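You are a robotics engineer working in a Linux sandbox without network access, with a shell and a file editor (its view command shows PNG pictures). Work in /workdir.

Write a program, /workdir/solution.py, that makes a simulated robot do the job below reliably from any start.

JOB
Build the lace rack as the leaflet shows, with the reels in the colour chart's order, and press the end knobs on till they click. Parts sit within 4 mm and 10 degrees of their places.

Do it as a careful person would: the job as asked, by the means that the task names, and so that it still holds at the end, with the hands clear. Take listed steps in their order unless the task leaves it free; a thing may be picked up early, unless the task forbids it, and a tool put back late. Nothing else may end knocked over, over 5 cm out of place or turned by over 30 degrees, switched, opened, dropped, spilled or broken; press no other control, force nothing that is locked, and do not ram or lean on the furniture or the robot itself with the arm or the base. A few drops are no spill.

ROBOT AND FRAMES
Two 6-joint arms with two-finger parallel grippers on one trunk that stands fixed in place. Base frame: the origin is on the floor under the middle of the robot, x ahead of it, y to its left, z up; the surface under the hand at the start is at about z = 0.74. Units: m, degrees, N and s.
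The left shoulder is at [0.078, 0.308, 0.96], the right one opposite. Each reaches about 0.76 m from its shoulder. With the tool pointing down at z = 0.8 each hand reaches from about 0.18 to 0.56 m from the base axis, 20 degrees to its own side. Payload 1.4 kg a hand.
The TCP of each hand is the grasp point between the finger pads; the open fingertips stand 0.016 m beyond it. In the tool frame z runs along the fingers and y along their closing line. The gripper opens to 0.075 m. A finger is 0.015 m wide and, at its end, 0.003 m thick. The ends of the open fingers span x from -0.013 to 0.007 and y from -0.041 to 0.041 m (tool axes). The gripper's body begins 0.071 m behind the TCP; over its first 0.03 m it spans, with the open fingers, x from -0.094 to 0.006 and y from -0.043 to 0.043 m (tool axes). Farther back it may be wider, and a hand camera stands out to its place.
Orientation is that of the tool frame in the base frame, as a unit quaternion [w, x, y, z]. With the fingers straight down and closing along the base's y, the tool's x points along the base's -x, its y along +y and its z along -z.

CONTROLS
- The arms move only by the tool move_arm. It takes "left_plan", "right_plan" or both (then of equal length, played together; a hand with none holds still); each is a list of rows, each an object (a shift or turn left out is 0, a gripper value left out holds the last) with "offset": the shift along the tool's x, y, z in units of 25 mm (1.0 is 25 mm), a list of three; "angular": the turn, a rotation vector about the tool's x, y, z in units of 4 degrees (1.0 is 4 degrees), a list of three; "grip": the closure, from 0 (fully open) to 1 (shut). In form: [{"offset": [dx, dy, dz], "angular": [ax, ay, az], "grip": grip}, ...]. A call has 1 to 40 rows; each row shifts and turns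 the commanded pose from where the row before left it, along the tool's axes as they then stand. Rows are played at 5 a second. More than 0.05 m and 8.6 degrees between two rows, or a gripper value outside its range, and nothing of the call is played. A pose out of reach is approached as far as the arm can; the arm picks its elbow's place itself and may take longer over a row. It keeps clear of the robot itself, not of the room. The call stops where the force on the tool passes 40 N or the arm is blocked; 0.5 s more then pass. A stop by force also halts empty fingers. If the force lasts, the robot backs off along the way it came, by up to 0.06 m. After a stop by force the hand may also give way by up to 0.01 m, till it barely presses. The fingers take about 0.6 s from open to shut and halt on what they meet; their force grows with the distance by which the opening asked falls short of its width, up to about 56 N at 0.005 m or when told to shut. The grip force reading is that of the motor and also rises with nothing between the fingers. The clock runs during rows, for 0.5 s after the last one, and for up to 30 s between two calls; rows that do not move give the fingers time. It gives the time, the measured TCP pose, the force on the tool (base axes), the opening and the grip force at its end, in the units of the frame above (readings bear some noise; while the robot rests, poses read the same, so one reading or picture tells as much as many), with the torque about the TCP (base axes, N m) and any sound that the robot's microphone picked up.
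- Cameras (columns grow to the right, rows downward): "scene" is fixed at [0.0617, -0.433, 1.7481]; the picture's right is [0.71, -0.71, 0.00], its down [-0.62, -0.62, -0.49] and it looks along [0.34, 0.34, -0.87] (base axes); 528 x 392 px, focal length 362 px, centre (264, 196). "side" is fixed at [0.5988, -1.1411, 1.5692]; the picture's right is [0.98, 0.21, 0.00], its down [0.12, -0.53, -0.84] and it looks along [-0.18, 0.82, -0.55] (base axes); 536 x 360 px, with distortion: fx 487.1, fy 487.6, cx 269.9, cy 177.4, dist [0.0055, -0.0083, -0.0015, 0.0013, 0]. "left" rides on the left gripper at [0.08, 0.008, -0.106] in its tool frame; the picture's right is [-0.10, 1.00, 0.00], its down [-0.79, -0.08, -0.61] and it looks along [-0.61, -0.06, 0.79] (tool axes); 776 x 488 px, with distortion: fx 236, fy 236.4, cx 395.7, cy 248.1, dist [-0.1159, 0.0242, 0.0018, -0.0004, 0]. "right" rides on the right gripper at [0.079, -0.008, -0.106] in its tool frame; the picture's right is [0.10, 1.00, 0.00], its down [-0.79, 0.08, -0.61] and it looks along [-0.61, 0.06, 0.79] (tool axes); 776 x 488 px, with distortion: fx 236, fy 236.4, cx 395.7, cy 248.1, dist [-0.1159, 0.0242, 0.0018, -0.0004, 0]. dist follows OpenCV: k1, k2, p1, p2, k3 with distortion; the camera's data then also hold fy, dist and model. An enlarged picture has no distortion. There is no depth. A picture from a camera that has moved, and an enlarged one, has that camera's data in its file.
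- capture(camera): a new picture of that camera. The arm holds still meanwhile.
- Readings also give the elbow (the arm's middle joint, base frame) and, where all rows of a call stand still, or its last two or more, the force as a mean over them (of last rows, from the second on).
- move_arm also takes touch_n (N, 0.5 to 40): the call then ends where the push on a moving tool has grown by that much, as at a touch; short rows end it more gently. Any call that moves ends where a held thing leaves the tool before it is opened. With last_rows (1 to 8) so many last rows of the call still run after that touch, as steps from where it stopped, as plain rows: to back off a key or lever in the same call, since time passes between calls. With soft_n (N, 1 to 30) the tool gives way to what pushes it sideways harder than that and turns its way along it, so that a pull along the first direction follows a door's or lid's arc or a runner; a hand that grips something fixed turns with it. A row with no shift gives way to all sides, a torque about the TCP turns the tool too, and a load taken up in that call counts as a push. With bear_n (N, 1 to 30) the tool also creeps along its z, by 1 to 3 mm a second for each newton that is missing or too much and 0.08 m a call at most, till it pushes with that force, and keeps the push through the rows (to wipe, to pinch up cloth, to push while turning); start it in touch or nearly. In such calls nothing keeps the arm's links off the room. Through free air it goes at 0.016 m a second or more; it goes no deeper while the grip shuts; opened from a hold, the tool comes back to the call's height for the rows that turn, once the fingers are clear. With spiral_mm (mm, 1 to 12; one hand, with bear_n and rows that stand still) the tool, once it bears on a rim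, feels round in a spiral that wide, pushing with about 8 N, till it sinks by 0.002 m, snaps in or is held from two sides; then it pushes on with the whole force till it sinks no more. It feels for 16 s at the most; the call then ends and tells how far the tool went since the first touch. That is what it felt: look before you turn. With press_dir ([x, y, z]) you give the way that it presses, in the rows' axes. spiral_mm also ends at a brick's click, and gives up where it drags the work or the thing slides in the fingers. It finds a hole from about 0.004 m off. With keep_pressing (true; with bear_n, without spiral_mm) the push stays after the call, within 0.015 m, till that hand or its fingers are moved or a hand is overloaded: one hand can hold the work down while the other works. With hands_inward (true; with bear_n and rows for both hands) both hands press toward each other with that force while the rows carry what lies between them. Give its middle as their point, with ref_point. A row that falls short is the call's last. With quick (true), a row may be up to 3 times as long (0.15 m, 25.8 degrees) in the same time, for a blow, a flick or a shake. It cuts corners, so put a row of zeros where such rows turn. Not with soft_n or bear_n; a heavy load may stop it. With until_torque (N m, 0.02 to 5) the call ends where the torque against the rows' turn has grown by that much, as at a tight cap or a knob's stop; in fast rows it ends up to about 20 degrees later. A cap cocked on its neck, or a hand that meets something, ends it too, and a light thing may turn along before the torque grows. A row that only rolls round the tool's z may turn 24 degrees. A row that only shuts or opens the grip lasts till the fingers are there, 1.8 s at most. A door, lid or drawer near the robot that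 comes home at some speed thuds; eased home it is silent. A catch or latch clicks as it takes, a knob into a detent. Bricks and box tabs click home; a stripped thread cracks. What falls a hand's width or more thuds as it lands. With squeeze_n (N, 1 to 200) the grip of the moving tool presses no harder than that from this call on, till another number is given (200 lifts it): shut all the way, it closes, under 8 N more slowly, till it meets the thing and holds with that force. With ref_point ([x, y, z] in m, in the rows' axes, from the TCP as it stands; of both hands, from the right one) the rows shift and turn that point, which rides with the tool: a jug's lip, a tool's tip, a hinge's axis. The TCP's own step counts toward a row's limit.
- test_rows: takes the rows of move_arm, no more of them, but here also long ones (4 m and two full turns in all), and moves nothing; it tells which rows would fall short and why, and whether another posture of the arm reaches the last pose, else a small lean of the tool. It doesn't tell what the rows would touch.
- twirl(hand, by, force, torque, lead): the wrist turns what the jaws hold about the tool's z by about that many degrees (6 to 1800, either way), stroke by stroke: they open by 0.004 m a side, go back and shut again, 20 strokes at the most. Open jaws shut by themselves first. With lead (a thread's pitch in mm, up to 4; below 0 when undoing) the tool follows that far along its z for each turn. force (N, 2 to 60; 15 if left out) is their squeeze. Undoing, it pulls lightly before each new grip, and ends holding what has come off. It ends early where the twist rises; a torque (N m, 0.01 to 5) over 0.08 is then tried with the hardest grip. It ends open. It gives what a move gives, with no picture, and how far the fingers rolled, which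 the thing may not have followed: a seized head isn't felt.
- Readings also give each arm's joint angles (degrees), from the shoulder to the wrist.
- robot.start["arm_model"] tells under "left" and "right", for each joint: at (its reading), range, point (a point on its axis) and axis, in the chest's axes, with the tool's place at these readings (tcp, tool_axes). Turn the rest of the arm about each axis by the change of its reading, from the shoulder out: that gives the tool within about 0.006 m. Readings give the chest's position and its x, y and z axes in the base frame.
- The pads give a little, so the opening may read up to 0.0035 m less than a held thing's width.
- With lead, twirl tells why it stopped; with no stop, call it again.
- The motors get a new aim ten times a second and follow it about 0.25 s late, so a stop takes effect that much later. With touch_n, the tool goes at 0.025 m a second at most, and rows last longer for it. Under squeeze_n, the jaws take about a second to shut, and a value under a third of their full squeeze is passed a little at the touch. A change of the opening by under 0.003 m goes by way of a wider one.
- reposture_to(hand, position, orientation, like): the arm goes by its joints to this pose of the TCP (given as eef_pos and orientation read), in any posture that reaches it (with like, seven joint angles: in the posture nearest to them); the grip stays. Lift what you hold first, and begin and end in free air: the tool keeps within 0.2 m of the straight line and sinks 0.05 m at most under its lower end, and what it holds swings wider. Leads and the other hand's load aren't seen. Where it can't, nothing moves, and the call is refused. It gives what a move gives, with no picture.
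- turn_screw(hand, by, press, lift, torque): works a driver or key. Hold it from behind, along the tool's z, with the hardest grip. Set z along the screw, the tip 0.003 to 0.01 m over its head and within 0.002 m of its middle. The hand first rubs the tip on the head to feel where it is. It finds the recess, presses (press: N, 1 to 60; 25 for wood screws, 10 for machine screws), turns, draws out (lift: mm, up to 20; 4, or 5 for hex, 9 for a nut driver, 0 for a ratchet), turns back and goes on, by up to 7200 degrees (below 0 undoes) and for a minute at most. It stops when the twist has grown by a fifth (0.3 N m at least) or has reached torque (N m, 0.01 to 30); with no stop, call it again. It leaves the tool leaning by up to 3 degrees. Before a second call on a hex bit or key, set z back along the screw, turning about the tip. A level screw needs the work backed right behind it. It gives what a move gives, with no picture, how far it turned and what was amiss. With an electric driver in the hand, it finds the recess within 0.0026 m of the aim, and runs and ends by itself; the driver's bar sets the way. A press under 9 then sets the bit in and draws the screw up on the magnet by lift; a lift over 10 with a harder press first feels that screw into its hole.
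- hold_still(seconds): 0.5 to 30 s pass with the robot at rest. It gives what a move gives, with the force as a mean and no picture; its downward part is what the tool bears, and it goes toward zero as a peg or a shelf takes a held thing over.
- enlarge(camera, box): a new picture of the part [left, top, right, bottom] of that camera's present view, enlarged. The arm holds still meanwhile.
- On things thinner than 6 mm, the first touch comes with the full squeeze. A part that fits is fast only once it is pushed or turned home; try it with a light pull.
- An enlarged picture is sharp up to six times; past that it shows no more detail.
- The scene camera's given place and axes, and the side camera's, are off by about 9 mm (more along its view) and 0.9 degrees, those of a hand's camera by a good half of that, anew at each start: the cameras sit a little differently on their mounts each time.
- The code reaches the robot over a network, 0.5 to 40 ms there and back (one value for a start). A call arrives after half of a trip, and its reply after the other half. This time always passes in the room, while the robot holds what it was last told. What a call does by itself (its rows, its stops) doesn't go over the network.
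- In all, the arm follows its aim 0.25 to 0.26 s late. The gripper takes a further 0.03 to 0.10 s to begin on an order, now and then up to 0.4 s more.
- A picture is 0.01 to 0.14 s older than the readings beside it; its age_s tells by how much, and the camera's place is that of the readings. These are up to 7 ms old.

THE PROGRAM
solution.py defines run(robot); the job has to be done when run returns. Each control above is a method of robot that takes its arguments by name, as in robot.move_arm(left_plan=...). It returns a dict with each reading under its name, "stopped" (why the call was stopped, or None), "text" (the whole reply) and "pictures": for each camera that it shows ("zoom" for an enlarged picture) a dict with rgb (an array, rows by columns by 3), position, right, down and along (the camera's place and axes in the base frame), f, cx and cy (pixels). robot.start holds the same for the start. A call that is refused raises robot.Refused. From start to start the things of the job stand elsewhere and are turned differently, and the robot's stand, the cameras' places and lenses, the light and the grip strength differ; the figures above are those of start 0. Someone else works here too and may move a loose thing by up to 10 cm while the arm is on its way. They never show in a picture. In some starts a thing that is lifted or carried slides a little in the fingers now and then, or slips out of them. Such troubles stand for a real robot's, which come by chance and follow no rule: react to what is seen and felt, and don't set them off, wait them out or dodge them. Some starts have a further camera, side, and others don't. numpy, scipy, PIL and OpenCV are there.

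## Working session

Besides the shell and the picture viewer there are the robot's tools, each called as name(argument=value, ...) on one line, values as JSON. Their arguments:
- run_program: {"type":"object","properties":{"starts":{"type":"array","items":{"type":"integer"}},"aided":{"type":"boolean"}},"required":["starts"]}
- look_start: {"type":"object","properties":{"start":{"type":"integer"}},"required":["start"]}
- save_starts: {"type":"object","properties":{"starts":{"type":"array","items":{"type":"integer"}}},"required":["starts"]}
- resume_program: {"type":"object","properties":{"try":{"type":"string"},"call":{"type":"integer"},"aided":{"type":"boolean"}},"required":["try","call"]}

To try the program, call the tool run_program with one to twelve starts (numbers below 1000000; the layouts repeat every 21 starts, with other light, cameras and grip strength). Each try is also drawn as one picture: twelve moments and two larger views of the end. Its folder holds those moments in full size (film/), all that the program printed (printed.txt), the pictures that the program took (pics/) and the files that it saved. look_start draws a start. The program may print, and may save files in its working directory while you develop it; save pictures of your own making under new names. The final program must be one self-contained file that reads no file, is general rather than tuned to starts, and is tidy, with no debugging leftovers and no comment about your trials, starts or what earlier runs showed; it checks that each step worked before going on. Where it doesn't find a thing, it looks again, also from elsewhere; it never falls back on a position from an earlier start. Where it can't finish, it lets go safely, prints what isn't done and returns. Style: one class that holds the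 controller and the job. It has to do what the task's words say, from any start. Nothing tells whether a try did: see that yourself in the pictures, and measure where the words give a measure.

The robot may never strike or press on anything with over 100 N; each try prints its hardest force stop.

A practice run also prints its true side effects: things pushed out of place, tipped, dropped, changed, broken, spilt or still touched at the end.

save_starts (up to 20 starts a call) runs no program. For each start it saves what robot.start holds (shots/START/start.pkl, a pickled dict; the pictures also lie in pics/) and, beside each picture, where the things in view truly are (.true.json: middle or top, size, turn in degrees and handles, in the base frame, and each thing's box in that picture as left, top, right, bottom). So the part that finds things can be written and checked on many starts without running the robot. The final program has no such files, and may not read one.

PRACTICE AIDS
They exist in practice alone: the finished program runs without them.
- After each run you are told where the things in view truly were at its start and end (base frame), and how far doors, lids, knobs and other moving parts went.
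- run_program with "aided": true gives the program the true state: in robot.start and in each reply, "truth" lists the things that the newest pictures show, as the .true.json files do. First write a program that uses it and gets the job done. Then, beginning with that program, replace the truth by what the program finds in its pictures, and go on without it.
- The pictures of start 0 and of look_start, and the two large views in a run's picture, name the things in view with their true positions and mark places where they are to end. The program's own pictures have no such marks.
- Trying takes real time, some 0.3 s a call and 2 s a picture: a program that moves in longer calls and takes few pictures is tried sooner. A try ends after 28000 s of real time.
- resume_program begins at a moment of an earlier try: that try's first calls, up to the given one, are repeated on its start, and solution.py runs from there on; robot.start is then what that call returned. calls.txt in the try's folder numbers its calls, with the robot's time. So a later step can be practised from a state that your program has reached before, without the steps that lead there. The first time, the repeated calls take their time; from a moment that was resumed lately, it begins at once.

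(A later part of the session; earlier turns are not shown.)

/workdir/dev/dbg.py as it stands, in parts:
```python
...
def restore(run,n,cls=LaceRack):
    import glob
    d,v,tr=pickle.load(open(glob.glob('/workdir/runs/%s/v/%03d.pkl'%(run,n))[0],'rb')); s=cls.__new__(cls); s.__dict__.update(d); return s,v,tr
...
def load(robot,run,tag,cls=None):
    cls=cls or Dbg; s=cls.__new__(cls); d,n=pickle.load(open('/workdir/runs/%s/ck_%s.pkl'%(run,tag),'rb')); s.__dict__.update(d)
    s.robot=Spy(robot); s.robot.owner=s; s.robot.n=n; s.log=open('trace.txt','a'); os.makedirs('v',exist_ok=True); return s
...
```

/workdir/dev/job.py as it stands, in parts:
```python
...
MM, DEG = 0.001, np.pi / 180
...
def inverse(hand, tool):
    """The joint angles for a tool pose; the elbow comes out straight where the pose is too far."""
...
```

```bash
cd /workdir; sed -n 250,490p dev/src/50_job.py; cat dev/dbg.py
```

```text
            for height in (16, 9.5):
                for hand in ('right', 'left'):
                    self.look(hand, both)
                self.line_up('left', 'base', at(5, height, 3), -0.1125 * Y, X, 0.8 * MM if height < 10 else 4 * MM)
            for step in (at(5, -2, 3), at(-6, -2, 3), at(-6, -9, -0.5), at(-2, -24, 0)):
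                self.lead_to('left', 'base', step, 5 * MM, 0)
            self.loosen('upright', spread(2, 3), self.where('left'))
            if self.look('right', both) == both and self.miss('upright', 'base', home)[2] < 5 * MM:
                break
            self.note('MISSED SLOT', gap(home, self.where('upright', 'base')))
            self.lead_to('left', 'base', at(5, 22, 3))
        else:
            raise Trouble('the upright does not go into the slot')
        self.lead_to('left', 'base', home, push=-15 * Z)
        self.line('left', self.where('left'), push=0)
        self.let_go('left', 'base', spread(1, 1))
        self.put('upright', 'base', home, spread(0.4, 0.3))
        self.line('left', pose(80 * MM * Z) @ self.where('left'))
        if 'upright' not in self.look('right', both):
            self.lose('upright')
        self.true('upright')

    def hang_rod(self, level, depth, sag=0):
        """Notes that a rod lies this deep in its hole, where it has some play."""
        hole = pose(HOLES[level])
        self.put(RODS[level], 'upright', hole @ spin(Y, sag) @ pose((depth - BOARD_HALF - ROD_HALF) * X),
                 spread((2.5, 0.3, 0.4), (0.1, 1.5, 1.5)), self.where('upright') @ hole)

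    def take_head(self, rod, tilt):
        """Grips the head of a rod in the upright from behind, with the fingers clear of the board."""
        corner = 6 * np.cos(tilt * DEG) + 16 * np.sin(tilt * DEG)
        hold = downward(np.array([-51.5 - corner, 0, 4]) * MM, 180, -tilt)
        self.grip('left', 40 * MM)
        grasp = self.best_turn('left', rod, [self.where(rod)], hold, 40 * MM, ['upright'])[0] @ hold
        near = self.where(rod) @ pose((-12 * MM, 0, 12 * MM)) @ grasp
        if norm(gap(self.where('left'), near)[:3]) > 0.1 or abs(self.where('left', rod)[1, 3]) > 20 * MM:
            self.travel('left', self.where(rod) @ pose((-35 * MM, 0, 35 * MM)) @ grasp)
        self.line('left', near)
        self.look('left', ['upright', rod])
        self.line('left', self.where(rod) @ grasp, 8 * MM)
        self.settle('left', self.where(rod) @ grasp)
        self.note('head', gap(self.where(rod) @ grasp, self.where('left')))
        if abs(self.grip('left', 0) - 19 * MM) > 4 * MM:
            self.note('BAD WIDTH', self.arms['left'].width)
            raise Trouble('the fingers missed the head of the %s' % rod)

    def steady(self, rod):
        """Has the left hand hold a rod by its head, so that it is not pushed out."""
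        if self.steadied != rod:
            if self.steadied:
                self.withdraw('left')
            self.take_head(rod, 55)
            self.steadied = rod

    def start_rod(self, level):
        """Takes a rod by its shaft and starts it in its hole."""
        def at(depth):
            return pose(HOLES[level] + (depth * MM - BOARD_HALF - ROD_HALF) * X) @ turn

        rod, turn = RODS[level], np.eye(4)
        self.pick('left', rod)
        turn = self.turn_for('left', 'upright', [at(-40), at(38)])[0]
        self.watch('right', apply(self.where('upright'), HOLES[level] - 0.04 * X), 50, 30, 0.36)
        self.bring('left', 'upright', at(-55))
        parts = ['upright', 'base', rod]
        for _ in range(4):
            self.look('left', parts)
            self.note('tip', self.miss(rod, 'upright', at(0), ROD_HALF * X) / MM)
            self.look('right', ['upright', rod])
            self.note('tip', self.miss(rod, 'upright', at(0), ROD_HALF * X) / MM)
            self.lead_to('left', 'upright', at(-12))
            self.look('left', parts)
            self.note('tip', self.miss(rod, 'upright', at(0), ROD_HALF * X) / MM)
            self.line_up('left', 'upright', at(-4), ROD_HALF * X, Y + Z, 1.2 * MM)
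            self.lead_to('left', 'upright', at(20), 4 * MM, 0)
            self.note('by joints', self.miss(rod, 'upright', at(0), ROD_HALF * X) / MM)
            self.loosen(rod, spread(1, 1), self.where('left'))
            self.loosen('upright', spread(0, (0, 1.5, 0)))
            self.look('left', parts)
            self.note('seen', self.miss(rod, 'upright', at(0), ROD_HALF * X) / MM, gap(pose((SLOT, 0, PLATE)), self.where('upright', 'base')))
            if self.miss(rod, 'upright', at(0), ROD_HALF * X)[0] > 9 * MM:
                break
            self.note('MISSED HOLE')
            self.lead_to('left', 'upright', at(-55))
            self.put('upright', 'base', pose((SLOT, 0, PLATE)), spread(0.4, 0.3))
        else:
            raise Trouble('the %s does not go into its hole' % rod)
        self.lead_to('left', 'upright', at(38), 6 * MM, 0)
        depth = self.miss(rod, 'upright', at(0))[0]
        self.let_go('left', 'upright', spread(1, 1), 34 * MM)
        self.hang_rod(level, depth, -3)

    def fit_rod(self, level):
        """Starts a rod in its hole, takes it again by its head and pushes it home."""
        def at(depth):
            return pose(HOLES[level] + (depth * MM - BOARD_HALF - ROD_HALF) * X)

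        rod = RODS[level]
        if self.parent[rod] != 'upright' or rod not in self.known:
            self.start_rod(level)
        self.take_head(rod, 35)
        hold = self.where('left', rod)
        try:
            for depth, push in ((42, 0), (115, 0), (113, 2), (113.5, 0)):
                reply = self.line('left', self.where('upright') @ at(depth) @ hold, 8 * MM, push * self.where('upright')[:3, 0])
                self.note('pushed', depth, gap(at(depth) @ hold, self.where('left', 'upright')), reply['left_force'])
        finally:
            self.hang_rod(level, min((self.where('left', 'upright') @ inv(hold))[0, 3] - at(0)[0, 3], 113 * MM))
        self.withdraw('left')
        if rod not in self.look('left', ['upright', rod]) or self.miss(rod, 'upright', at(113))[0] < -3 * MM:
            raise Trouble('the %s is not home' % rod)
        self.note('home', gap(at(113), self.where(rod, 'upright')))
        self.true(rod)

    def thread_reel(self, level, count):
        """Threads a reel on a rod, as far as the fingers allow; they push the reel before it home."""
        def at(depth):
            return pose((ROD_HALF + REEL_HALF - depth * MM) * X) @ turn

        rod, name, turn, depth = RODS[level], CHART[level][count], np.eye(4), 85 - 18 * count - 8
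        self.pick('right', name)
        turn, ease = self.turn_for('right', rod, [at(-25), at(depth)], ['upright', rod, *CHART[level]])
        self.note('ease', ease)
        self.bring('right', rod, at(-25))
        self.steady(rod)
        for _ in range(4):
            self.loosen(rod, spread((1, 0, 0), (0, 1, 0.7)), self.where('upright') @ pose(HOLES[level]))
            self.look('right', ['upright', rod, name])
            self.note('bore', self.miss(name, rod, at(0)) / MM)
            self.lead_to('right', rod, at(-12))
            for hand in SIDE:
                self.look(hand, [rod, name])
                self.note('bore', hand, self.miss(name, rod, at(0)) / MM)
            self.line_up('right', rod, at(-4), (0, 0, 0), Y + Z, 1.2 * MM)
            self.lead_to('right', rod, at(22), 5 * MM, 0)
            self.note('by joints', self.miss(name, rod, at(0)) / MM)
            if self.miss(name, rod, at(0))[0] < -15 * MM:
                break
            self.note('MISSED ROD')
            self.lead_to('right', rod, at(-25))
        else:
            raise Trouble('the %s reel does not go on its rod' % name)
        self.lead_to('right', rod, at(depth), 8 * MM, 0)
        self.note('by joints', self.miss(name, rod, at(depth)) / MM)
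        self.let_go('right', rod, spread(2, 3), 7.5 * MM)
        self.withdraw('right', 35 * MM)
        for i, reel in enumerate(CHART[level][:count + 1]):
            along = 85 - 18 * i - 8 * (i == count)
            self.put(reel, rod, pose((ROD_HALF + REEL_HALF - along * MM, 0, -1.2 * MM)), spread((3, 0.7, 0.7), 3))
        if name not in self.look('right', ['upright', *CHART[level][count::-1], rod]) + self.look('left', [name]):
            self.note('UNSEEN ON ROD', name)
        self.note('  on rod', np.array([self.where(reel, 'upright')[0, 3] for reel in CHART[level][:count + 1]]) / MM, self.where(rod, 'upright')[0, 3] / MM)

    def press_knob(self, level):
        """Starts a knob on a rod and presses it on till it snaps, against the other hand on the rod's head."""
        def at(depth, up=0):
            return pose((ROD_HALF + KNOB_HALF - depth * MM, 0, up * MM)) @ spin(Z, 180) @ turn

        def squeeze(force, rows):
            self.send(**{hand: self.rows_along(hand, [joints[hand]] * rows, force * SIDE[hand] * along) for hand in SIDE})

        rod, name, last, turn = RODS[level], KNOBS[level], CHART[level][-1], np.eye(4)
        if self.steadied:
            self.withdraw('left')
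        self.park('left')
        if name not in self.known:
            self.search(name)
        if self.best_hold('right', name, PRESSING_HOLDS)[0] < 0.6:
            self.move_knob(name, apply(self.where('base'), np.array([0.135, -0.08, 0]))[:2])
        self.pick('right', name, PRESSING_HOLDS)
        turn, ease = self.turn_for('right', rod, [at(-45, 26), at(-30), at(13)], [rod, last])
        self.note('ease', ease)
        self.bring('right', rod, at(-45, 26))
        self.steady(rod)
        self.arms['right'].way_out = self.tool_for('right', rod, at(-35))
        for _ in range(3):
            self.lead_to('right', rod, at(-20, 26))
            self.loosen(rod, spread((1, 0, 0), (0, 1, 0.7)), self.where('upright') @ pose(HOLES[level]))
            self.look('left', ['upright', rod, name, last])
            self.look('right', ['upright', 'base', name, last, rod])
            self.look('right', [last, rod, name], apply(self.where(rod), hoops([65], 38)))
            self.note('knob', self.miss(name, rod, at(0)) / MM, gap(at(-20, 26), self.where(name, rod)))
            self.lead_to('right', rod, at(-10))
            self.look('right', ['upright', name, last])
            self.note('knob', self.miss(name, rod, at(0)) / MM)
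            self.line_up('right', rod, at(-4), KNOB_HALF * X, Y + Z, 1 * MM)
            self.heard = ''
            self.lead_to('right', rod, at(13), 4 * MM, 0)
            self.note('by joints', self.miss(name, rod, at(0)) / MM)
            joints = {'left': self.arms['left'].joints, 'right': self.joints_for('right', self.tool_for('right', rod, at(13)))}
            along = self.where(rod)[:3, 0]
            for force in (3, 6, 9, 13, 17):
                if 'snap' not in self.heard and 'click' not in self.heard:
                    squeeze(force, 4)
                    self.note('press', force, self.miss(name, rod, at(0)) / MM, self.where('left', rod)[:3, 3] / MM)
            squeeze(0, 8)
            if 'snap' in self.heard or 'click' in self.heard:
                break
            self.note('NO SNAP')
            self.lead_to('right', rod, at(-20), 5 * MM, 0)
        else:
            raise Trouble('the %s does not snap on' % name)
        self.let_go('right', rod, spread(2, 2))
        self.put(name, rod, at(13), spread((3, 0.5, 0.5), 1))
        self.withdraw('right', 40 * MM)
        self.withdraw('left')
        self.watch('right', apply(self.where(rod), ROD_HALF * X), 30, 15, 0.2)
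        if name not in self.look('right', ['upright', name, last]):
            self.note('UNSEEN ON ROD', name)
        self.note('knob at', self.where(name, 'upright')[:3, 3] / MM)
        self.true(rod)

    def build(self):
        """Does the leaflet's steps in their order, and tries each again where it fails."""
        steps = [('finding the parts', self.survey), ('the upright', self.seat_upright)]
        steps += [('the ' + rod, self.fit_rod, level) for level, rod in enumerate(RODS)]
        steps += [('the %s reel' % reel, self.thread_reel, *divmod(i, 4)) for i, reel in enumerate(REELS)]
        steps += [('the ' + knob, self.press_knob, level) for level, knob in enumerate(KNOBS)]
        failures = 0
        while steps and failures < 5:
            title, step, *arguments = steps[0]
            self.note('STEP', title)
            try:
                step(*arguments)
                steps, failures = steps[1:], 0
            except Trouble as trouble:
                print('%s: %s' % (title, trouble))
                self.note('TROUBLE', trouble)
                failures += 1
                self.clear_hands()
        self.clear_hands()
        print('Not done: ' + ', '.join(step[0] for step in steps) if steps else 'The lace rack is built.')


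def run(robot):
    LaceRack(robot).build()
"""dev wrapper: logs every picture with the filter's state, prints to trace.txt"""
import pickle, copy, time, os, traceback
from job import *
np.set_printoptions(suppress=True, precision=1, linewidth=170)
def mmdeg(v): return np.r_[v[:3]/MM, v[3:]/DEG]
class Spy:
    def __init__(s, r): s.r=r; s.start=r.start; s.Refused=r.Refused; s.last=r.start; s.truth=r.start.get('truth'); s.t=0; s.n=0
    def __getattr__(s, k):
        f=getattr(s.r,k)
        def g(**a):
            out=f(**a); s.n+=1; s.last=out; s.t=out.get('t',s.t)
            if out.get('truth'): s.truth=out['truth']
            if k not in('capture','enlarge'):
                ex=[l for l in out['text'].split('\n') if not l.startswith(('left_','right_','chest','t:','truth')) and 'joints allow' not in l]
                if ex: s.owner.say('  >>',ex)
            return out
        return g
class Dbg(LaceRack):
    def __init__(s, robot):
        spy=Spy(robot); spy.owner=s; s.log=open('trace.txt','a'); s.npic=0; os.makedirs('v',exist_ok=True); super().__init__(spy)
    def say(s,*a): print('%5.0f %3d'%(s.robot.t,s.robot.n),*a,file=s.log,flush=True)
    def snap(s): return copy.deepcopy({k:v for k,v in s.__dict__.items() if k not in('robot','log')})
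    def picture(s,hand,*a,**k):
        v=super().picture(hand,*a,**k); s.npic+=1; v.n=s.npic; d=s.snap()
        for arm in d['arms'].values(): arm.lens.rgb=np.zeros((488,776,0),np.uint8); arm.lens.blurred={}
        pickle.dump((d,v,s.robot.truth),open('v/%03d.pkl'%s.npic,'wb')); return v
    def match(s,view,name):
        T=s.where(name,(view.hand,'camera')); f=super().match(view,name)
        if f: s.say('   pic',getattr(view,'n',0),view.hand,'z%.1f'%(view.fx/236),name,'n',f.count,'sup %.2f sur %.1f'%(f.support,f.surprise),mmdeg(gap(T,f.pose)))
        else: s.say('   pic',getattr(view,'n',0),view.hand,name,'not in view')
        return f
    def true(s,name):
        key={'base':'base','upright':'upright'}.get(name,'rod' if name in RODS else 'reel' if name in REELS else 'knob')
        T=s.where(name); c=apply(T,np.array({'base':[0,0,.017],'upright':[0,0,.084]}.get(name,[0,0,0.])))
        ts=sorted([t for t in s.robot.truth or [] if key in t['name']],key=lambda t:norm(t['centre']-c))
        if ts: s.say('   truth',name,(np.array(ts[0]['centre'])/MM),'yaw',ts[0]['yaw'],'tilt',ts[0].get('tilt'),'| belief-truth',(c-ts[0]['centre'])/MM,'yaw %.1f'%heading(T))
        return ts[0] if ts else None
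def restore(run,n,cls=LaceRack):
    import glob
    d,v,tr=pickle.load(open(glob.glob('/workdir/runs/%s/v/%03d.pkl'%(run,n))[0],'rb')); s=cls.__new__(cls); s.__dict__.update(d); return s,v,tr
def overlay(v,fits):
    im=v.rgb.copy()
    for f in fits:
        if f:
            for p,g in zip(f.pixels,f.supports): cv2.circle(im,(int(p[0]*8),int(p[1]*8)),9,(0,255,0) if g>0.3 else (255,0,0),-1,cv2.LINE_AA,3)
    return im
def show(ims,cols=2,scale=1,name='m'):
    import mont; mont.mont(ims,'/workdir/pics/%s.png'%name,cols,scale)
import json, glob
def truth_of(start):
    th={}
    for f in glob.glob(f'/workdir/shots/{start%21}/**/*.true.json',recursive=True):
        d=json.load(open(f)); d=d if isinstance(d,list) else d.get('things',d)
        for t in d: th[(t['name'],tuple(np.round(t['centre'],2)))]=t
    g=lambda n:[t for (k,_),t in th.items() if n in k]; out={}
    for n in('base','upright'): t=g(n)[0]; out[n]=pose([*t['centre'][:2],TABLE])@spin(Z,t['yaw'])
    for n,t in zip(RODS,sorted(g('rod'),key=lambda t:t['centre'][0])): out[n]=pose(t['centre'])@spin(Z,(t['yaw']+90)%180-180)
    C=np.array([t['centre'] for t in g('reel')]); D=C[:,None]-C; m=(np.abs(norm(D,axis=2)-0.055)<0.004)&(D[...,1]>0); a=unit(D[m].mean(0)); u=np.cross(a,Z)
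    A_,U=C@a,C@u; grid=[['black','yellow','teal','green'],['blue','brown','purple','pink'],['grey','red','white','orange']]
    i=np.round((U-U.min())/0.09); j=np.round((A_.max()-A_)/0.055); o=(C-i[:,None]*0.09*u+j[:,None]*0.055*a).mean(0)
    for i in range(3):
        for j in range(4): out[grid[i][j]]=pose(o+i*0.09*u-j*0.055*a)@spin(Z,np.arctan2(a[1],a[0])/DEG)
    return out
class Off(Dbg):
    def say(s,*a):
        if s.verbose: print(*a)
    verbose=True
    def goto(s,run,n):
        d,v,_=restore(run,n)
        for h in SIDE: s.take_joints(h,d.arms[h].joints); s.arms[h].width=d.arms[h].width
        return v
def _note(s,*w): s.say(*[mmdeg(x) if isinstance(x,np.ndarray) and x.shape==(6,) else ('%.4f'%x if isinstance(x,float) else x) for x in w])
Dbg.note=_note
def _save(s,tag):
    d=s.snap(); pickle.dump((d,s.robot.n),open('ck_%s.pkl'%tag,'wb')); s.say('CHECKPOINT',tag,'call',s.robot.n); print('ck',tag,s.robot.n)
Dbg.save=_save
def load(robot,run,tag,cls=None):
    cls=cls or Dbg; s=cls.__new__(cls); d,n=pickle.load(open('/workdir/runs/%s/ck_%s.pkl'%(run,tag),'rb')); s.__dict__.update(d)
    s.robot=Spy(robot); s.robot.owner=s; s.robot.n=n; s.log=open('trace.txt','a'); os.makedirs('v',exist_ok=True); return s
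def cheat_survey(s,start):
    T=truth_of(start)
    for h in SIDE: s.park(h)
    for n in T: s.put(n,None,T[n],spread((1,1,0.3),(0.1,0.1,0.5)) if n in('base','upright') else spread(1,(0.1,0.5,1.5)))
    for h,k in SIDE.items():
        zs=[]; ws=[]
        for p,yaw,t in(([0.30,0.06*k,1.0],-10*k,10),([0.33,0.18*k,1.0],45*k,20),([0.29,0.40*k,1.01],5*k,10)):
            s.travel(h,downward(p,yaw,t)); v=s.picture(h)
            for n in('base','upright'): s.measure(v,n,0.6)
            zs.append(s.picture(h,apply(s.where(h),finger_shape(OPEN).edges[:,:3]),border=25))
        zs[-1].rgb=np.max([z.rgb for z in zs],0); s.measure(zs[-1],h)
        s.park(h)
```

```bash
cd /workdir/runs; ls; grep -vE "pic |candidate|  reel " 021_start117/trace.txt | cut -c1-260 | head -70
```

```text
002_start0
003_start0
004_start3
005_start3
006_start19
006_start2
006_start3
007_start3
008_start12
008_start3
009_start12
009_start3
010_start2
010_start7
011_start3
012_start3
013_start12
013_start3
014_start0
014_start1
014_start10
014_start12
014_start19
014_start4
014_start7
014_start9
015_start3
016_start3
017_start3
018_start24
018_start3
018_start45
019_start24
019_start3
019_start45
020_start24
020_start3
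020_start45
021_start105
021_start109
021_start112
021_start117
    0   0 STEP finding the parts
   36  30 STEP the upright
   36  30 WAY 21 [539.2  53.5   5. ] [ 410.   10. -105.]
   36  30 PICK first knob left 1.4136
   74  36 at grasp first knob [-0.3  0.3  0.7  0.2  0.1 -0. ]
   78  39   SLID first knob
   78  39 knob to [340. 180.] 0.7786
   98  46 WAY 22 [539.   53.4   5. ] [390.   40.  -97.5]
   98  46 DRAG left 16 22
  112  52 at grasp base [-0.4 -0.2 -1.  -0.1 -0.1  0.1]
  114  54   dragged [-20.3  -3.   -9.6] [-10.1   6.   -2.7] 7.1254 [-0.   0.   4.1 -1.9 -1.  -0. ] [19.1, -5.5, -16.8] 0.0124
  116  55   dragged [-30.1   6.   -2.7] [-7.7  4.9  0.3] 8.1409 [ 0.   0.   3.7 -1.6 -0.9 -0. ] [9.6, -0.8, -11.0] 0.0124
  118  56   dragged [-27.7   4.9   0.3] [-8.   1.3 -1.8] 9.1073 [ 0.   0.   4.2 -1.5 -0.6 -0. ] [19.9, -5.0, -10.9] 0.0123
  120  57   dragged [-28.    1.3 -16.2] [-4.1  6.2 -1.6] 9.6513 [ 0.   0.   4.  -1.3 -0.1 -0. ] [13.8, -3.0, -10.1] 0.0117
  122  58   dragged [-24.1   6.2 -16. ] [-1.4  8.  -0.5] 10.0212 [ 0.  -0.   4.7 -1.2 -0.3 -0. ] [14.3, -4.2, -9.8] 0.0118
  124  59   dragged [-21.4   8.  -29.3] [ 2.2  8.7 -1.1] 10.1964 [ 0.  -0.   5.3 -1.6 -0.1 -0. ] [9.7, -7.1, -10.9] 0.0131
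  127  60   dragged [ -7.8   8.7 -29.9] [ 0.7  6.3 -2.4] 10.6519 [ 0.   0.   6.6 -1.2 -0.3 -0. ] [5.4, -6.3, -11.1] 0.0154
  129  61   dragged [  0.7   6.3 -16.8] [ 2.7  3.6 -2.7] 11.1155 [ 0.   0.   6.8 -1.1  0.2  0. ] [-7.8, -2.1, -7.3] 0.0171
  132  63   >> ["left hand out of reach, approached as far as the arm can: row 1 (row 1: the arm can't take that pose from this posture; short by 0.0 m and 5.0 degrees)"]
  139  66    truth base [408.  49. 757.] yaw -35.0 tilt 0 | belief-truth [ 0.5 -0.2  0.1] yaw -34.7
  139  66 WAY 9 [408.5  48.7 -34.7] [390.   40.  -97.5]
  139  66 DRAG left 9 9
  153  76 at grasp base [ 0.9  3.8  2.2 -1.3  0.1 -1. ]
  157  78   dragged [  2.5   0.6 -34.8] [-4.9  0.2 -7.9] 6.9044 [ 0.   0.   4.  -0.1 -0.6 -0. ] [-8.3, 2.4, -11.9] 0.0131
  160  79   dragged [ -4.9   0.2 -36.7] [-4.2 -0.5 -9. ] 8.0434 [ 0.   0.   5.2 -0.3 -0.3 -0. ] [-6.1, 3.2, -9.8] 0.0144
  164  80   dragged [ -4.2  -0.5 -37.8] [-3.3 -1.3 -8.7] 9.1260 [-0.   0.   7.3 -0.4 -0.5 -0. ] [-5.8, 2.8, -8.6] 0.0169
  167  81   dragged [-23.3 -11.3 -37.5] [-14.9  -9.3  -9. ] 11.2059 [ 0.   0.  11.6  1.   0.9 -0. ] [6.3, 5.2, -5.4] 0.0206
  168  82   dragged [-14.9  -9.3  -9. ] [-13.3  -7.5 -10.1] 13.3845 [ 0.   0.  13.7  0.8  0.6 -0. ] [14.0, 4.5, -3.9] 0.0194
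  175  87 TROUBLE the base is not where it was
  179  88 STEP the upright
  196  97 WAY 5 [420.2  52.5 -66.1] [390.   40.  -97.5]
  196  97 DRAG left 5 5
  215 106 at grasp base [ 0.1 -1.1  0.9  0.2  0.2 -0.5]
  218 108   dragged [ -9.5  -3.  -32.3] [-2.5  0.7 -9.4] 7.1503 [ 0.   0.   2.9 -0.8 -0.4 -0. ] [-2.6, 5.3, -12.6] 0.0149
  222 109   dragged [-22.5  -9.3 -38.2] [-13.4  -3.5 -10.5] 9.1000 [ 0.   0.   3.3  0.9  0.  -0. ] [3.4, 5.6, -9.9] 0.0177
  223 110   dragged [-13.4  -3.5 -10.5] [-9.4 -0.8 -8.3] 10.5924 [ 0.   0.   4.1  0.6 -0.1  0. ] [2.0, 8.3, -10.9] 0.0170
  226 112   >> ["left hand out of reach, approached as far as the arm can: row 1 (row 1: the arm can't take that pose from this posture; short by 0.0 m and 10.0 degrees)"]
  231 115    truth base [412.  43. 757.] yaw -80.0 tilt 0 | belief-truth [-0.  -2.1  0.1] yaw -80.6
  231 115 WAY 3 [412.   40.9 -80.6] [390.   40.  -97.5]
  231 115 DRAG left 3 3
  245 125 at grasp base [ -3.8 -11.  -14.9   0.9  -0.6 -10.1]
  246 126 BAD WIDTH 0.0001
  246 126 TROUBLE the base is not where it was
  253 129 STEP the upright
  254 130   >> ['left hand out of reach, approached as far as the arm can: row 2 (row 2: joint 4 at its end (1 is at the shoulder); short by 0.011 m and 2.0 degrees)']
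  256 132   >> ['left hand out of reach, approached as far as the arm can: row 1 (row 1: joint 4 at its end (1 is at the shoulder); short by 0.041 m and 6.0 degrees)']
  257 134   >> ['left hand out of reach, approached as far as the arm can: row 1 (row 1: joint 4 at its end (1 is at the shoulder); short by 0.029 m and 8.0 degrees)']
  258 136   >> ['left hand out of reach, approached as far as the arm can: row 1 (row 1: joint 4 at its end (1 is at the shoulder); short by 0.042 m and 6.0 degrees)']
  259 138   >> ['left hand out of reach, approached as far as the arm can: row 1 (row 1: joint 4 at its end (1 is at the shoulder); short by 0.033 m and 1.0 degrees)']
  264 140   >> ['left hand out of reach, approached as far as the arm can: row 1 (row 1: joint 4 at its end (1 is at the shoulder); short by 0.043 m and 6.0 degrees)']
  265 142   >> ['left hand out of reach, approached as far as the arm can: row 1 (row 1: joint 4 at its end (1 is at the shoulder); short by 0.046 m and 4.0 degrees)']
  266 144   >> ['left hand out of reach, approached as far as the arm can: row 1 (row 1: joint 4 at its end (1 is at the shoulder); short by 0.033 m and 6.0 degrees)']
  267 146   >> ['left hand out of reach, approached as far as the arm can: row 1 (row 1: joint 4 at its end (1 is at the shoulder); short by 0.035 m and 2.0 degrees)']
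  268 148   >> ['left hand out of reach, approached as far as the arm can: row 1 (row 1: joint 4 at its end (1 is at the shoulder); short by 0.033 m and 7.0 degrees)']
  290 158 WAY 3 [410.3  43.2 -80.6] [390.   40.  -97.5]
  290 158 DRAG left 3 3
  299 160   >> ['left hand out of reach, approached as far as the arm can: row 1 (row 1: joint 4 at its end (1 is at the shoulder); short by 0.044 m and 6.0 degrees)']
  300 162   >> ['left hand out of reach, approached as far as the arm can: row 1 (row 1: joint 4 at its end (1 is at the shoulder); short by 0.044 m and 2.0 degrees)']
  302 165   >> ['left hand out of reach, approached as far as the arm can: row 1 (row 1: joint 4 at its end (1 is at the shoulder); short by 0.041 m and 2.0 degrees)']
  312 170 at grasp base [ 100.5  209.5 -102.3   -6.1   -4.    -4.6]
  313 171 BAD WIDTH 0.0000
  313 171 TROUBLE the base is not where it was
  316 173   >> ['left hand out of reach, approached as far as the arm can: row 9 (row 9: joint 4 at its end (1 is at the shoulder); short by 0.01 m and 0.0 degrees)']
  317 174   >> ['left hand out of reach, approached as far as the arm can: row 1 (row 1: joint 4 at its end (1 is at the shoulder); short by 0.033 m and 1.0 degrees)']
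  317 174 STEP the upright
  318 175   >> ['left hand out of reach, approached as far as the arm can: row 1 (row 1: joint 4 at its end (1 is at the shoulder); short by 0.047 m and 8.0 degrees)']
  320 177   >> ['left hand out of reach, approached as far as the arm can: row 1 (row 1: joint 4 at its end (1 is at the shoulder); short by 0.037 m and 6.0 degrees)']
  320 179   >> ['left hand out of reach, approached as far as the arm can: row 1 (row 1: joint 4 at its end (1 is at the shoulder); short by 0.032 m and 8.0 degrees)']
  321 181   >> ['left hand out of reach, approached as far as the arm can: row 1 (row 1: joint 4 at its end (1 is at the shoulder); short by 0.04 m and 6.0 degrees)']
  322 183   >> ['left hand out of reach, approached as far as the arm can: row 1 (row 1: joint 4 at its end (1 is at the shoulder); short by 0.023 m and 1.0 degrees)']
```

```bash
cd /workdir/runs; grep -vE "pic |candidate|  reel " 021_start109/trace.txt | cut -c1-260 | head -70; echo; grep -vE "pic |candidate|  reel " 021_start112/trace.txt | cut -c1-220 | head -40
```

```text
    0   0 STEP finding the parts
   36  30 STEP the upright
   36  30 WAY 25 [411.8 127.2  83.5] [370.   70.  -97.5]
   36  30 DRAG left 19 25
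   75  36 at grasp base [ 0.5  1.2  0.1  0.2  0.1 -0.5]
   79  38   dragged [ -1.1   2.5 -31.7] [ -1.8   4.3 -10.3] 7.2809 [-0.  -0.   2.4 -0.8  0.6  0. ] [8.1, -3.8, -13.7] 0.0124
   82  39   dragged [ -1.8   4.3 -39.1] [-0.3  4.7 -8. ] 8.2957 [ 0.   0.   4.9 -1.1  0.7  0. ] [13.3, -7.8, -12.0] 0.0123
   85  40   dragged [ -0.3   4.7 -36.8] [ 1.   5.2 -7. ] 9.2019 [ 0.  -0.   6.5 -1.3  0.6  0. ] [8.5, -6.7, -7.0] 0.0125
   88  41   dragged [  1.    5.2 -35.8] [ 1.3  5.6 -5.9] 10.0046 [ 0.   0.   8.5 -1.3  0.4  0. ] [4.8, -5.9, -12.3] 0.0139
   91  42   dragged [  1.3  -4.4 -34.7] [ 1.8  1.5 -3.6] 10.4154 [-0.  -0.  10.4 -0.4  0.1  0. ] [5.1, -5.1, -7.8] 0.0161
   94  43   dragged [  1.8  -8.5 -32.4] [ 1.4  0.8 -4.8] 10.9547 [ 0.   0.  12.  -0.2 -0.3 -0. ] [4.2, -2.4, -7.7] 0.0185
   96  44   >> ['stopped in row 6 (left hand): the held thing left the tool; the commanded pose is now the measured one']
   96  44 TROUBLE the arm stopped: stopped in row 6 (left hand): the held thing left the tool; the commanded pose is now the measured one
  103  47 STEP the upright
  103  47 WAY 12 [424.3 100.2 -16.9] [370.   70.  -97.5]
  103  47 DRAG right 12 12
  113  50 TROUBLE the base is not where it was
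  120  52 STEP the upright
  134  60 WAY 15 [407.3 114.1   8.1] [370.   70.  -97.5]
  134  60 DRAG right 15 15
  152  66 at grasp base [-0.7  1.3 -0.4 -0.   0.3  0.1]
  156  68   dragged [  2.7  -4.8 -30.6] [-0.1 -0.6 -5. ] 6.6058 [ 0.  -0.   4.5  0.3  0.2 -0. ] [3.4, 2.0, -12.6] 0.0151
  159  69   dragged [ -0.1  -0.6 -33.8] [ 3.6  0.1 -5.5] 7.2663 [ 0.   0.   4.2 -0.4  0.8  0. ] [-1.8, -6.2, -7.8] 0.0177
  162  70   dragged [  3.6   0.1 -34.3] [ 5.1  1.  -5.4] 7.9698 [ 0.   0.   6.1 -0.8  1.3  0. ] [-2.0, -6.6, -8.8] 0.0188
  166  71   >> ['stops so far: 1', 'stopped in row 12 (right hand): the arm was blocked; the commanded pose is now the measured one']
  166  71 TROUBLE the arm stopped: stopped in row 12 (right hand): the arm was blocked; the commanded pose is now the measured one
  166  72   >> ['stops so far: 1']
  168  73   >> ['stops so far: 1']
  174  74   >> ['stops so far: 1']
  174  74 STEP the upright
  174  74 WAY 8 [402.9 107.8 -44.4] [370.   70.  -97.5]
  174  74 DRAG left 8 8
  178  75   >> ['stops so far: 1']
  179  76   >> ['stops so far: 1']
  183  77   >> ['stops so far: 1']
  185  79   >> ['stops so far: 1']
  186  81   >> ['stops so far: 1']
  186  81 at grasp base [ 0.7 -0.2 -1.3 -0.1  0.  -0. ]
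  187  82   >> ['stops so far: 1']
  192  83   >> ['stops so far: 1']
  192  83   dragged [-14.1  -6.1 -64.6] [-4.  -3.1 -9.8] 7.2850 [ 0.   0.   4.5 -0.2  0.4  0. ] [-3.9, 2.3, -9.6] 0.0192
  195  84   >> ['stops so far: 1']
  195  84   dragged [-14.  -13.1 -38.6] [ -7.4  -7.9 -11.1] 9.0608 [ 0.   0.  10.1  0.3  0.9 -0. ] [-0.3, 5.6, -5.8] 0.0216
  199  85   >> ['stops so far: 1']
  199  85   dragged [ -7.4 -17.9 -39.9] [-1.1 -7.2 -8.3] 10.3235 [ 0.  -0.  11.6 -0.5  1.2  0. ] [-3.5, 7.7, -5.5] 0.0235
  201  86   >> ['stops so far: 1', 'stopped in row 8 (left hand): the held thing left the tool; the commanded pose is now the measured one']
  201  86 TROUBLE the arm stopped: stopped in row 8 (left hand): the held thing left the tool; the commanded pose is now the measured one
  203  87   >> ['stops so far: 1']
  204  88   >> ['stops so far: 1']
  205  89   >> ['stops so far: 1']
  209  90   >> ['stops so far: 1']
  209  90 STEP the upright
  209  90 WAY 4 [ 354.9   38.4 -102. ] [370.   70.  -97.5]
  209  90 DRAG left 4 4
  214  91   >> ['stops so far: 1']
  214  92   >> ['stops so far: 1']
  219  93   >> ['stops so far: 1']
  219  94 TROUBLE the base is not where it was
  220  95   >> ['stops so far: 1']
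  222  96   >> ['stops so far: 1']
  226  97   >> ['stops so far: 1']
  227  98   >> ['stops so far: 1']

    0   0 STEP finding the parts
   36  30 STEP the upright
   36  30 WAY 15 [346.4 -47.9 178.9] [ 400.  -30. -105.]
   36  30 DRAG left 15 15
   79  40 at grasp base [-1.8 -0.8 -0.6  0.1 -0.2  0.2]
   83  42   dragged [-16.3 -23.   31.4] [-5.3 -9.3  7.6] 7.5308 [ 0.   0.   4.8 -1.   0.1  0. ] [4.6, 4.9, -9.9] 0.0128
   86  43   dragged [-5.3 -9.3 36.4] [-4.1 -1.4  8.2] 8.5855 [ 0.   0.   5.4  0.4  0.7 -0. ] [3.2, -0.3, -9.7] 0.0144
   89  44   dragged [-14.1  -1.4  37. ] [-7.4  4.   8.6] 9.8409 [-0.   0.   6.6  2.2  0.3 -0. ] [10.9, -9.9, -10.2] 0.0151
   92  45   dragged [12.6 24.  37.3] [-3.8  9.2  6.4] 10.9102 [ 0.   0.   8.1  2.2 -0.7  0. ] [2.6, -11.7, -6.6] 0.0151
   94  46   dragged [16.2 19.2 20.8] [-6.1 -0.2  4.4] 10.8739 [ 0.   0.   8.1  1.5  0.4 -0. ] [-14.6, 5.9, -14.1] 0.0125
   96  47   dragged [13.9  9.8 18.8] [-4.1 -0.8  1.6] 10.7079 [ 0.   0.   9.2  0.9 -0.2  0. ] [-13.0, 4.9, -13.9] 0.0121
   98  48   dragged [15.9 -0.8  1.6] [-4.7 -0.9 -1.5] 10.1327 [-0.   0.  10.2  0.7 -0.4  0. ] [-22.9, 11.1, -14.4] 0.0120
  105  53    truth base [412. -36. 757.] yaw -106.0 tilt 0 | belief-truth [-12.1   4.2   0. ] yaw -104.9
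  105  53 WAY 1 [ 399.9  -31.8 -104.9] [ 399.9  -31.8 -104.9]
  105  53 PICK upright left 1.8866
  118  61 at grasp upright [-0.5  0.9  0.4 -0.1 -0.   0.2]
  131  70   line up [ 1.6  2.1 -2.3]
  132  73   line up [ 1.  -0.5 -2.9]
  133  74   line up [-2.  -1.4 -1.1]
  134  75   line up [ 0.6 -1.  -0.3]
  145  85    truth upright [424.  10. 836.] yaw -106.0 tilt 0 | belief-truth [-12.1   4.2   0.3] yaw -104.9
  145  85 STEP the low rod
  145  85 PICK low rod left 1.7459
  151  88   ends 0.6123 0.3543
  155  91 at grasp low rod [ 0.4  0.8 -0.9 -0.1  0.   0. ]
  162  97 tip [-58.9   0.9  -1.6]
  162  98 tip [-58.8   1.   -1.7]
  164 100   SLID low rod
  164 100 tip [-11.1   0.6  -5.5]
  166 101   line up [-0.1 -1.1 -1.8]
  166 102   line up [-0.1 -1.2 -0.2]
  169 103 by joints [ 6.5  2.3 -2.5]
  169 104 seen [ 0.9  2.1 -8. ] [-0.  -0.2  0.3 -0.   2.4 -0. ]
  169 104 MISSED HOLE
  171 106 tip [-46.6   0.2   2.2]
  171 107 tip [-46.7   0.2   2.2]
  174 109 tip [-16.    1.2   0.2]
  175 110   line up [ 0.2  0.4 -0.9]
  177 111 by joints [ 6.3  1.6 -0.3]
  177 112 seen [ 1.5  0.8 -3.4] [-0.2 -0.2  0.4 -0.   2.6  0.1]
```

```bash
cd /workdir/runs; sed -n 55,70p 021_start117/calls.txt | cut -c1-600; ls 021_start117 | head -20; grep -n -B3 -A3 "out of reach" 021_start105/trace.txt | cut -c1-250
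```

```text
55 116.2 s move_arm
56 118.0 s move_arm
57 119.9 s move_arm
58 121.7 s move_arm
59 124.3 s move_arm
60 127.1 s move_arm
61 129.0 s move_arm
62 130.4 s move_arm
63 131.8 s move_arm
64 133.9 s move_arm
65 138.6 s move_arm
66 138.6 s enlarge
67 143.3 s move_arm
68 147.4 s move_arm
69 147.4 s capture
70 148.9 s move_arm
calls.txt
film
film.png
pics
printed.txt
solution.py
trace.txt
v
1074-  950 663    pic 202 left z4.9 third knob n 38 sup 0.82 sur 0.9 [ 0.7  0.3  1.1 -0.1  0.5  0.1]
1075-  950 663    pic 202 left z4.9 third knob n 38 sup 0.80 sur 0.5 [ 0.9  0.4  1.7 -0.   0.7  0.3]
1076-  950 663 knob to [325. -90.] 0.5365
1077:  965 664   >> ["left hand out of reach, approached as far as the arm can: row 40 (row 40: the arm would meet the robot's body; short by 0.004 m and 0.0 degrees)"]
1078:  965 665   >> ["left hand out of reach, approached as far as the arm can: row 1 (row 1: the arm would meet the robot's body; short by 0.008 m and 1.0 degrees)"]
1079-  965 666    pic 203 left z1.9 base n 83 sup 0.73 sur 1.4 [-0.2 -0.8  1.   0.2 -0.2 -0.1]
1080-  965 666    pic 203 left z1.9 third knob n 39 sup 0.81 sur 1.0 [0.4 0.  0.6 0.  0.  0.2]
1081-  965 666    pic 203 left z1.9 third knob n 39 sup 0.83 sur 0.7 [ 0.8  0.   1.9  0.5 -0.6  0.3]
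```

```bash
cd /workdir; python3 -c "
import pickle
d=pickle.load(open('shots/0/start.pkl','rb'))
print(d.keys()); 
import pprint; pprint.pprint(d['arm_model']); print(d['text'])
"
```

```text
dict_keys(['stopped', 'text', 't', 'left_eef_pos', 'left_orientation', 'left_force', 'left_wrist_torque', 'left_grip_width', 'left_grip_force', 'left_joint angles', 'left_elbow', 'right_eef_pos', 'right_orientation', 'right_force', 'right_wrist_torque', 'right_grip_width', 'right_grip_force', 'right_joint angles', 'right_elbow', 'chest position', 'chest axes', 'pictures', 'arm_model'])
{'left': {'at': [-25.14, 5.63, 0.0, 103.35, 71.12, 90.39, -25.0],
          'axis': [[0.0, 0.0, -1.0],
                   [-0.4249, 0.9053, 0.0],
                   [0.0, 0.0, 0.0],
                   [-0.4249, 0.9053, 0.0],
                   [-0.4249, 0.9053, 0.0],
                   [0.9053, 0.4249, -0.0018],
                   [0.0045, -0.0054, 1.0]],
          'point': [[0.06, 0.3, -0.0409],
                    [0.0781, 0.3085, 0.0],
                    [0.0781, 0.3085, 0.0],
                    [0.1016, 0.3195, 0.2627],
                    [0.3289, 0.4262, 0.2398],
                    [0.3646, 0.4429, 0.1657],
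                    [0.3287, 0.4264, 0.1305]],
          'range': [[-148.0, 173.0],
                    [-88.0, 118.0],
                    [0.0, 0.0],
                    [2.0, 175.0],
                    [-88.0, 88.0],
                    [2.0, 178.0],
                    [-118.0, 118.0]],
          'slides': [False, False, False, False, False, False, False],
          'tcp': [0.2841, 0.427, -0.0003],
          'tool_axes': [[-1.0, -0.0025, 0.0045],
                        [-0.0025, 1.0, 0.0055],
                        [-0.0045, 0.0054, -1.0]]},
 'right': {'at': [-41.04, 4.52, 0.0, 104.17, 71.47, 90.47, -40.84],
           'axis': [[0.0, 0.0, 1.0],
                    [0.6566, 0.7542, 0.0],
                    [0.0, 0.0, 0.0],
                    [0.6566, 0.7542, 0.0],
                    [0.6566, 0.7542, 0.0],
                    [-0.7542, 0.6566, 0.0029],
                    [-0.0076, -0.0043, -1.0]],
           'point': [[0.06, -0.3, -0.0409],
                     [0.0751, -0.3131, 0.0],
                     [0.0751, -0.3131, 0.0],
                     [0.0908, -0.3268, 0.2632],
                     [0.2803, -0.4918, 0.2415],
                     [0.31, -0.5176, 0.1674],
                     [0.2799, -0.4918, 0.1322]],
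           'range': [[-148.0, 173.0],
                     [-88.0, 118.0],
                     [0.0, 0.0],
                     [2.0, 175.0],
                     [-88.0, 88.0],
                     [2.0, 178.0],
                     [-118.0, 118.0]],
           'slides': [False, False, False, False, False, False, False],
           'tcp': [0.2349, -0.4922, 0.0015],
           'tool_axes': [[-1.0, 0.0035, 0.0075],
                         [0.0034, 1.0, -0.0043],
                         [-0.0076, -0.0043, -1.0]]}}
t: 0.0
left_eef_pos: [0.2842, 0.4268, 0.9599]
left_orientation: [-0.003, -0.001, 1.0, 0.003]
left_force: [-0.3, 0.5, 0.6]
left_wrist_torque: [0.01, 0.0, 0.0]
left_grip_width: 0.0753
left_grip_force: 0.1
left_joint angles: [-25.1, 5.6, 0.0, 103.4, 71.1, 90.4, -25.0]
left_elbow: [0.1001, 0.3182, 1.2224]
right_eef_pos: [0.2348, -0.4923, 0.9613]
right_orientation: [-0.004, 0.002, 1.0, -0.002]
right_force: [0.2, 0.0, 0.2]
right_wrist_torque: [0.02, 0.02, -0.01]
right_grip_width: 0.0749
right_grip_force: 0.0
right_joint angles: [-41.0, 4.5, 0.0, 104.2, 71.5, 90.5, -40.8]
right_elbow: [0.0902, -0.3264, 1.2212]
chest position: [0.0001, -0.0001, 0.96]
chest axes: [[1.0, -0.0002, 0.0], [0.0002, 1.0, 0.0], [0.0, 0.0, 1.0]]
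```

```bash
cd /workdir/dev; cat > /tmp/a.py <<'E'
from dbg import *
import glob
for run in ['021_start117']:
  for n in range(10,40):
    try: s,v,tr=restore(run,n)
    except: break
    a=s.arms['left']
    print(n,v.hand,a.joints/DEG,'cmd-meas',(inverse('left',a.command)-a.joints)/DEG,'lead',a.lead.mean(0)/DEG)
E
PYTHONPATH=. python3 /tmp/a.py; grep -n "pic" ../runs/021_start117/trace.txt | awk '{print $1,$2,$3,$4,$5,$6,$7,$8}' | awk '$2>100' | head -30
```

```text
305: 108 49 pic 22 left z1.5 base
306: 110 51 pic 23 left z1.0 base
317: 139 66 pic 24 left z2.5 base
321: 147 69 pic 25 left z1.0 base
322: 149 71 pic 26 left z1.0 base
329: 175 87 pic 27 left z1.8 base
332: 196 97 pic 30 left z1.0 base
333: 196 97 pic 28 left z1.0 base
334: 196 97 pic 30 left z1.0 base
335: 196 97 pic 28 left z1.0 base
336: 196 97 pic 28 left z1.0 base
337: 196 97 pic 29 left z1.0 base
338: 196 97 pic 28 left z1.0 base
339: 196 97 pic 29 left z1.0 base
340: 196 97 pic 29 left z1.0 base
341: 196 97 pic 28 left z1.0 base
342: 196 97 pic 28 left z1.0 base
343: 196 97 pic 29 left z1.0 base
344: 196 97 pic 30 left z1.0 base
345: 196 97 pic 29 left z1.0 base
346: 196 97 pic 29 left z1.0 base
347: 196 97 pic 30 left z1.0 base
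348: 196 97 pic 30 left z1.0 base
349: 196 97 pic 28 left z1.0 base
350: 196 97 pic 28 left z1.0 base
351: 196 97 pic 30 left z1.0 base
352: 196 97 pic 29 left z1.0 base
353: 196 97 pic 30 left z1.0 base
354: 196 97 pic 29 left z1.0 base
355: 196 97 pic 30 left z1.0 baseTraceback (most recent call last):
  File "/tmp/a.py", line 1, in <module>
    from dbg import *
  File "/workdir/dev/dbg.py", line 3, in <module>
    from job import *
  File "/workdir/dev/job.py", line 13, in <module>
    import cv2
ModuleNotFoundError: No module named 'cv2'
```

```bash
cd /workdir/dev; cp /tmp/a.py a.py; python3 a.py
```

```text
10 right [25.1 -8.  99.8 76.3 -0.4 25. ] cmd-meas [ 0.1 -0.7  0.4 -0.4 -0.2 -0.4] lead [-0.2 -0.1 -0.1 -0.  -0.  -0. ]
11 right [25.1 -8.  99.8 76.3 -0.4 25. ] cmd-meas [ 0.1 -0.7  0.4 -0.4 -0.2 -0.4] lead [-0.2 -0.1 -0.1 -0.  -0.  -0. ]
12 right [25.1 -8.  99.8 76.3 -0.4 25. ] cmd-meas [ 0.1 -0.7  0.4 -0.4 -0.2 -0.4] lead [-0.2 -0.1 -0.1 -0.  -0.  -0. ]
13 right [25.1 -8.  99.8 76.3 -0.4 25. ] cmd-meas [ 0.1 -0.7  0.4 -0.4 -0.2 -0.4] lead [-0.2 -0.1 -0.1 -0.  -0.  -0. ]
14 right [25.1 -8.  99.8 76.3 -0.4 25. ] cmd-meas [ 0.1 -0.7  0.4 -0.4 -0.2 -0.4] lead [-0.2 -0.1 -0.1 -0.  -0.  -0. ]
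15 right [25.1 -8.  99.8 76.3 -0.4 25. ] cmd-meas [ 0.1 -0.7  0.4 -0.4 -0.2 -0.4] lead [-0.2 -0.1 -0.1 -0.  -0.  -0. ]
16 right [25.1 -8.  99.8 76.3 -0.4 25. ] cmd-meas [ 0.1 -0.7  0.4 -0.4 -0.2 -0.4] lead [-0.2 -0.1 -0.1 -0.  -0.  -0. ]
17 left [-34.8  29.  104.2  46.3   1.1  35.9] cmd-meas [-0.6  1.  -0.1  0.1  0.1  0.1] lead [-0.2  0.2 -0.3  0.2 -0.1 -0.1]
18 left [-34.8  34.4 106.4  39.3   1.1  35.7] cmd-meas [-0.4  0.8 -0.   0.1  0.1 -0.4] lead [-0.2  0.2 -0.4  0.3 -0.1 -0.1]
19 left [-34.5  32.2 105.   43.2   1.2  36. ] cmd-meas [ 0.  -0.9 -0.3  0.2  0.1  0.1] lead [-0.2 -0.1 -0.1  0.1 -0.1 -0.1]
20 left [-17.1  27.9 112.5  41.1   2.  -42.2] cmd-meas [ 0.3 -0.7  0.2  0.2  0.2 -0.5] lead [-0.1 -0.1 -0.1  0.3 -0.1 -0.2]
21 left [-16.6  27.4 112.6  42.6   1.5 -42.7] cmd-meas [ 0.2 -0.8 -0.6  0.2 -0.2 -0.4] lead [-0.1 -0.1 -0.2  0.2 -0.1 -0.2]
22 left [-28.1  61.2  43.1  67.4  13.4  50.4] cmd-meas [-0.4  0.7 -0.6 -0.3  0.3  0.5] lead [-0.1  0.1 -0.4  0.2  0.   0.1]
23 left [-28.4  62.   50.6  59.2  13.8  50.6] cmd-meas [-0.3  1.   0.1 -0.4  0.4  0.3] lead [-0.1  0.2 -0.4  0.1  0.1  0.1]
24 left [-38.7  11.4  95.6  58.8  -2.1 -17.8] cmd-meas [-0.6 -0.9  0.7 -0.3 -0.2  4.3] lead [-0.5  0.1 -0.6  0.5 -0.1  1.6]
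25 left [-28.4  34.8  92.1  53.9   2.4 -92. ] cmd-meas [-0.5  1.2 -1.9  0.4 -1.   3.7] lead [-0.6  0.3 -0.9  0.8 -0.8  2.4]
26 left [-28.7  38.8  95.7  46.9   1.8 -92.1] cmd-meas [-0.7  1.6 -1.5  0.7 -1.5  4.8] lead [-0.7  0.5 -1.7  1.1 -1.   3. ]
27 left [-37.6  11.   95.7  58.4  -2.7 -14.6] cmd-meas [-0.9 -1.2  1.  -0.5 -0.4  4.9] lead [-0.7 -0.1 -0.3  0.1 -0.6  3. ]
28 left [-28.1  23.7  79.3  69.2  11.1  50.3] cmd-meas [-1.6  1.5 -2.3  1.5 -0.4  4.2] lead [-1.4  1.  -1.8  0.1 -0.4  3. ]
29 left [-36.4  18.2  85.8  64.9   0.4  -7.6] cmd-meas [-1.2 -0.9  0.4 -0.1 -0.6  3.8] lead [-1.2  0.4 -1.   0.1 -0.3  3. ]
30 left [-47.8  24.   79.4  70.  -13.7 -67.9] cmd-meas [-1.4 -1.1  2.2 -1.5 -1.   3.4] lead [-1.2 -0.4 -0.2 -0.7 -0.6  3. ]
31 left [-27.   42.8  78.7  58.    2.2 -56.9] cmd-meas [-1.5  1.  -1.8  0.7 -1.   3.1] lead [-1.4  0.5 -1.3  0.2 -0.9  3. ]
32 left [-27.3  45.9  82.1  52.3   1.7 -57.2] cmd-meas [-1.3  1.5 -1.3  0.4 -1.7  3.7] lead [-1.3  0.7 -1.5  0.4 -1.2  3. ]
33 left [-42.1  16.3  89.1  62.1  -6.6 -28.2] cmd-meas [ 1.4 -5.2  6.  -3.6  3.3 16.8] lead [-0.5  0.1 -1.7  0.1 -0.4  3. ]
34 left [-27.9  44.1  74.9  60.4   0.8 -54.6] cmd-meas [-1.6  2.4 -4.1  1.1 -0.1 12.7] lead [-1.1  0.9 -2.5  0.1 -0.3  3. ]
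35 left [-28.1  48.5  78.4  53.2   1.5 -54.9] cmd-meas [-2.1  1.9 -2.4  0.9 -0.7 13.5] lead [-1.6  0.8 -2.7  0.7 -0.6  3. ]
36 left [ 15.2 -32.1 115.5  87.5  -7.5  -2.7] cmd-meas [-44.8  60.  -40.9 -19.   18.2  57.2] lead [-1.1  3.  -3.  -3.   0.5  3. ]
37 left [ 15.2 -32.1 115.5  87.5  -7.5  -2.7] cmd-meas [-53.5  54.5 -33.5 -25.8   9.1  -1.1] lead [-1.9  3.  -3.  -3.   1.3  2.2]
38 left [ 14.7 -32.3 115.8  87.5  -7.9  -3.4] cmd-meas [-65.4  59.2 -38.1 -22.4  -5.6 -61.9] lead [-2.7  3.  -3.  -3.   0.5  1.4]
39 left [ 18.6 -32.6 115.8  87.6  -7.8   0.3] cmd-meas [  2.9  32.3 -18.  -17.7  13.5  14.2] lead [-1.1  3.  -3.  -3.   2.   3. ]
```

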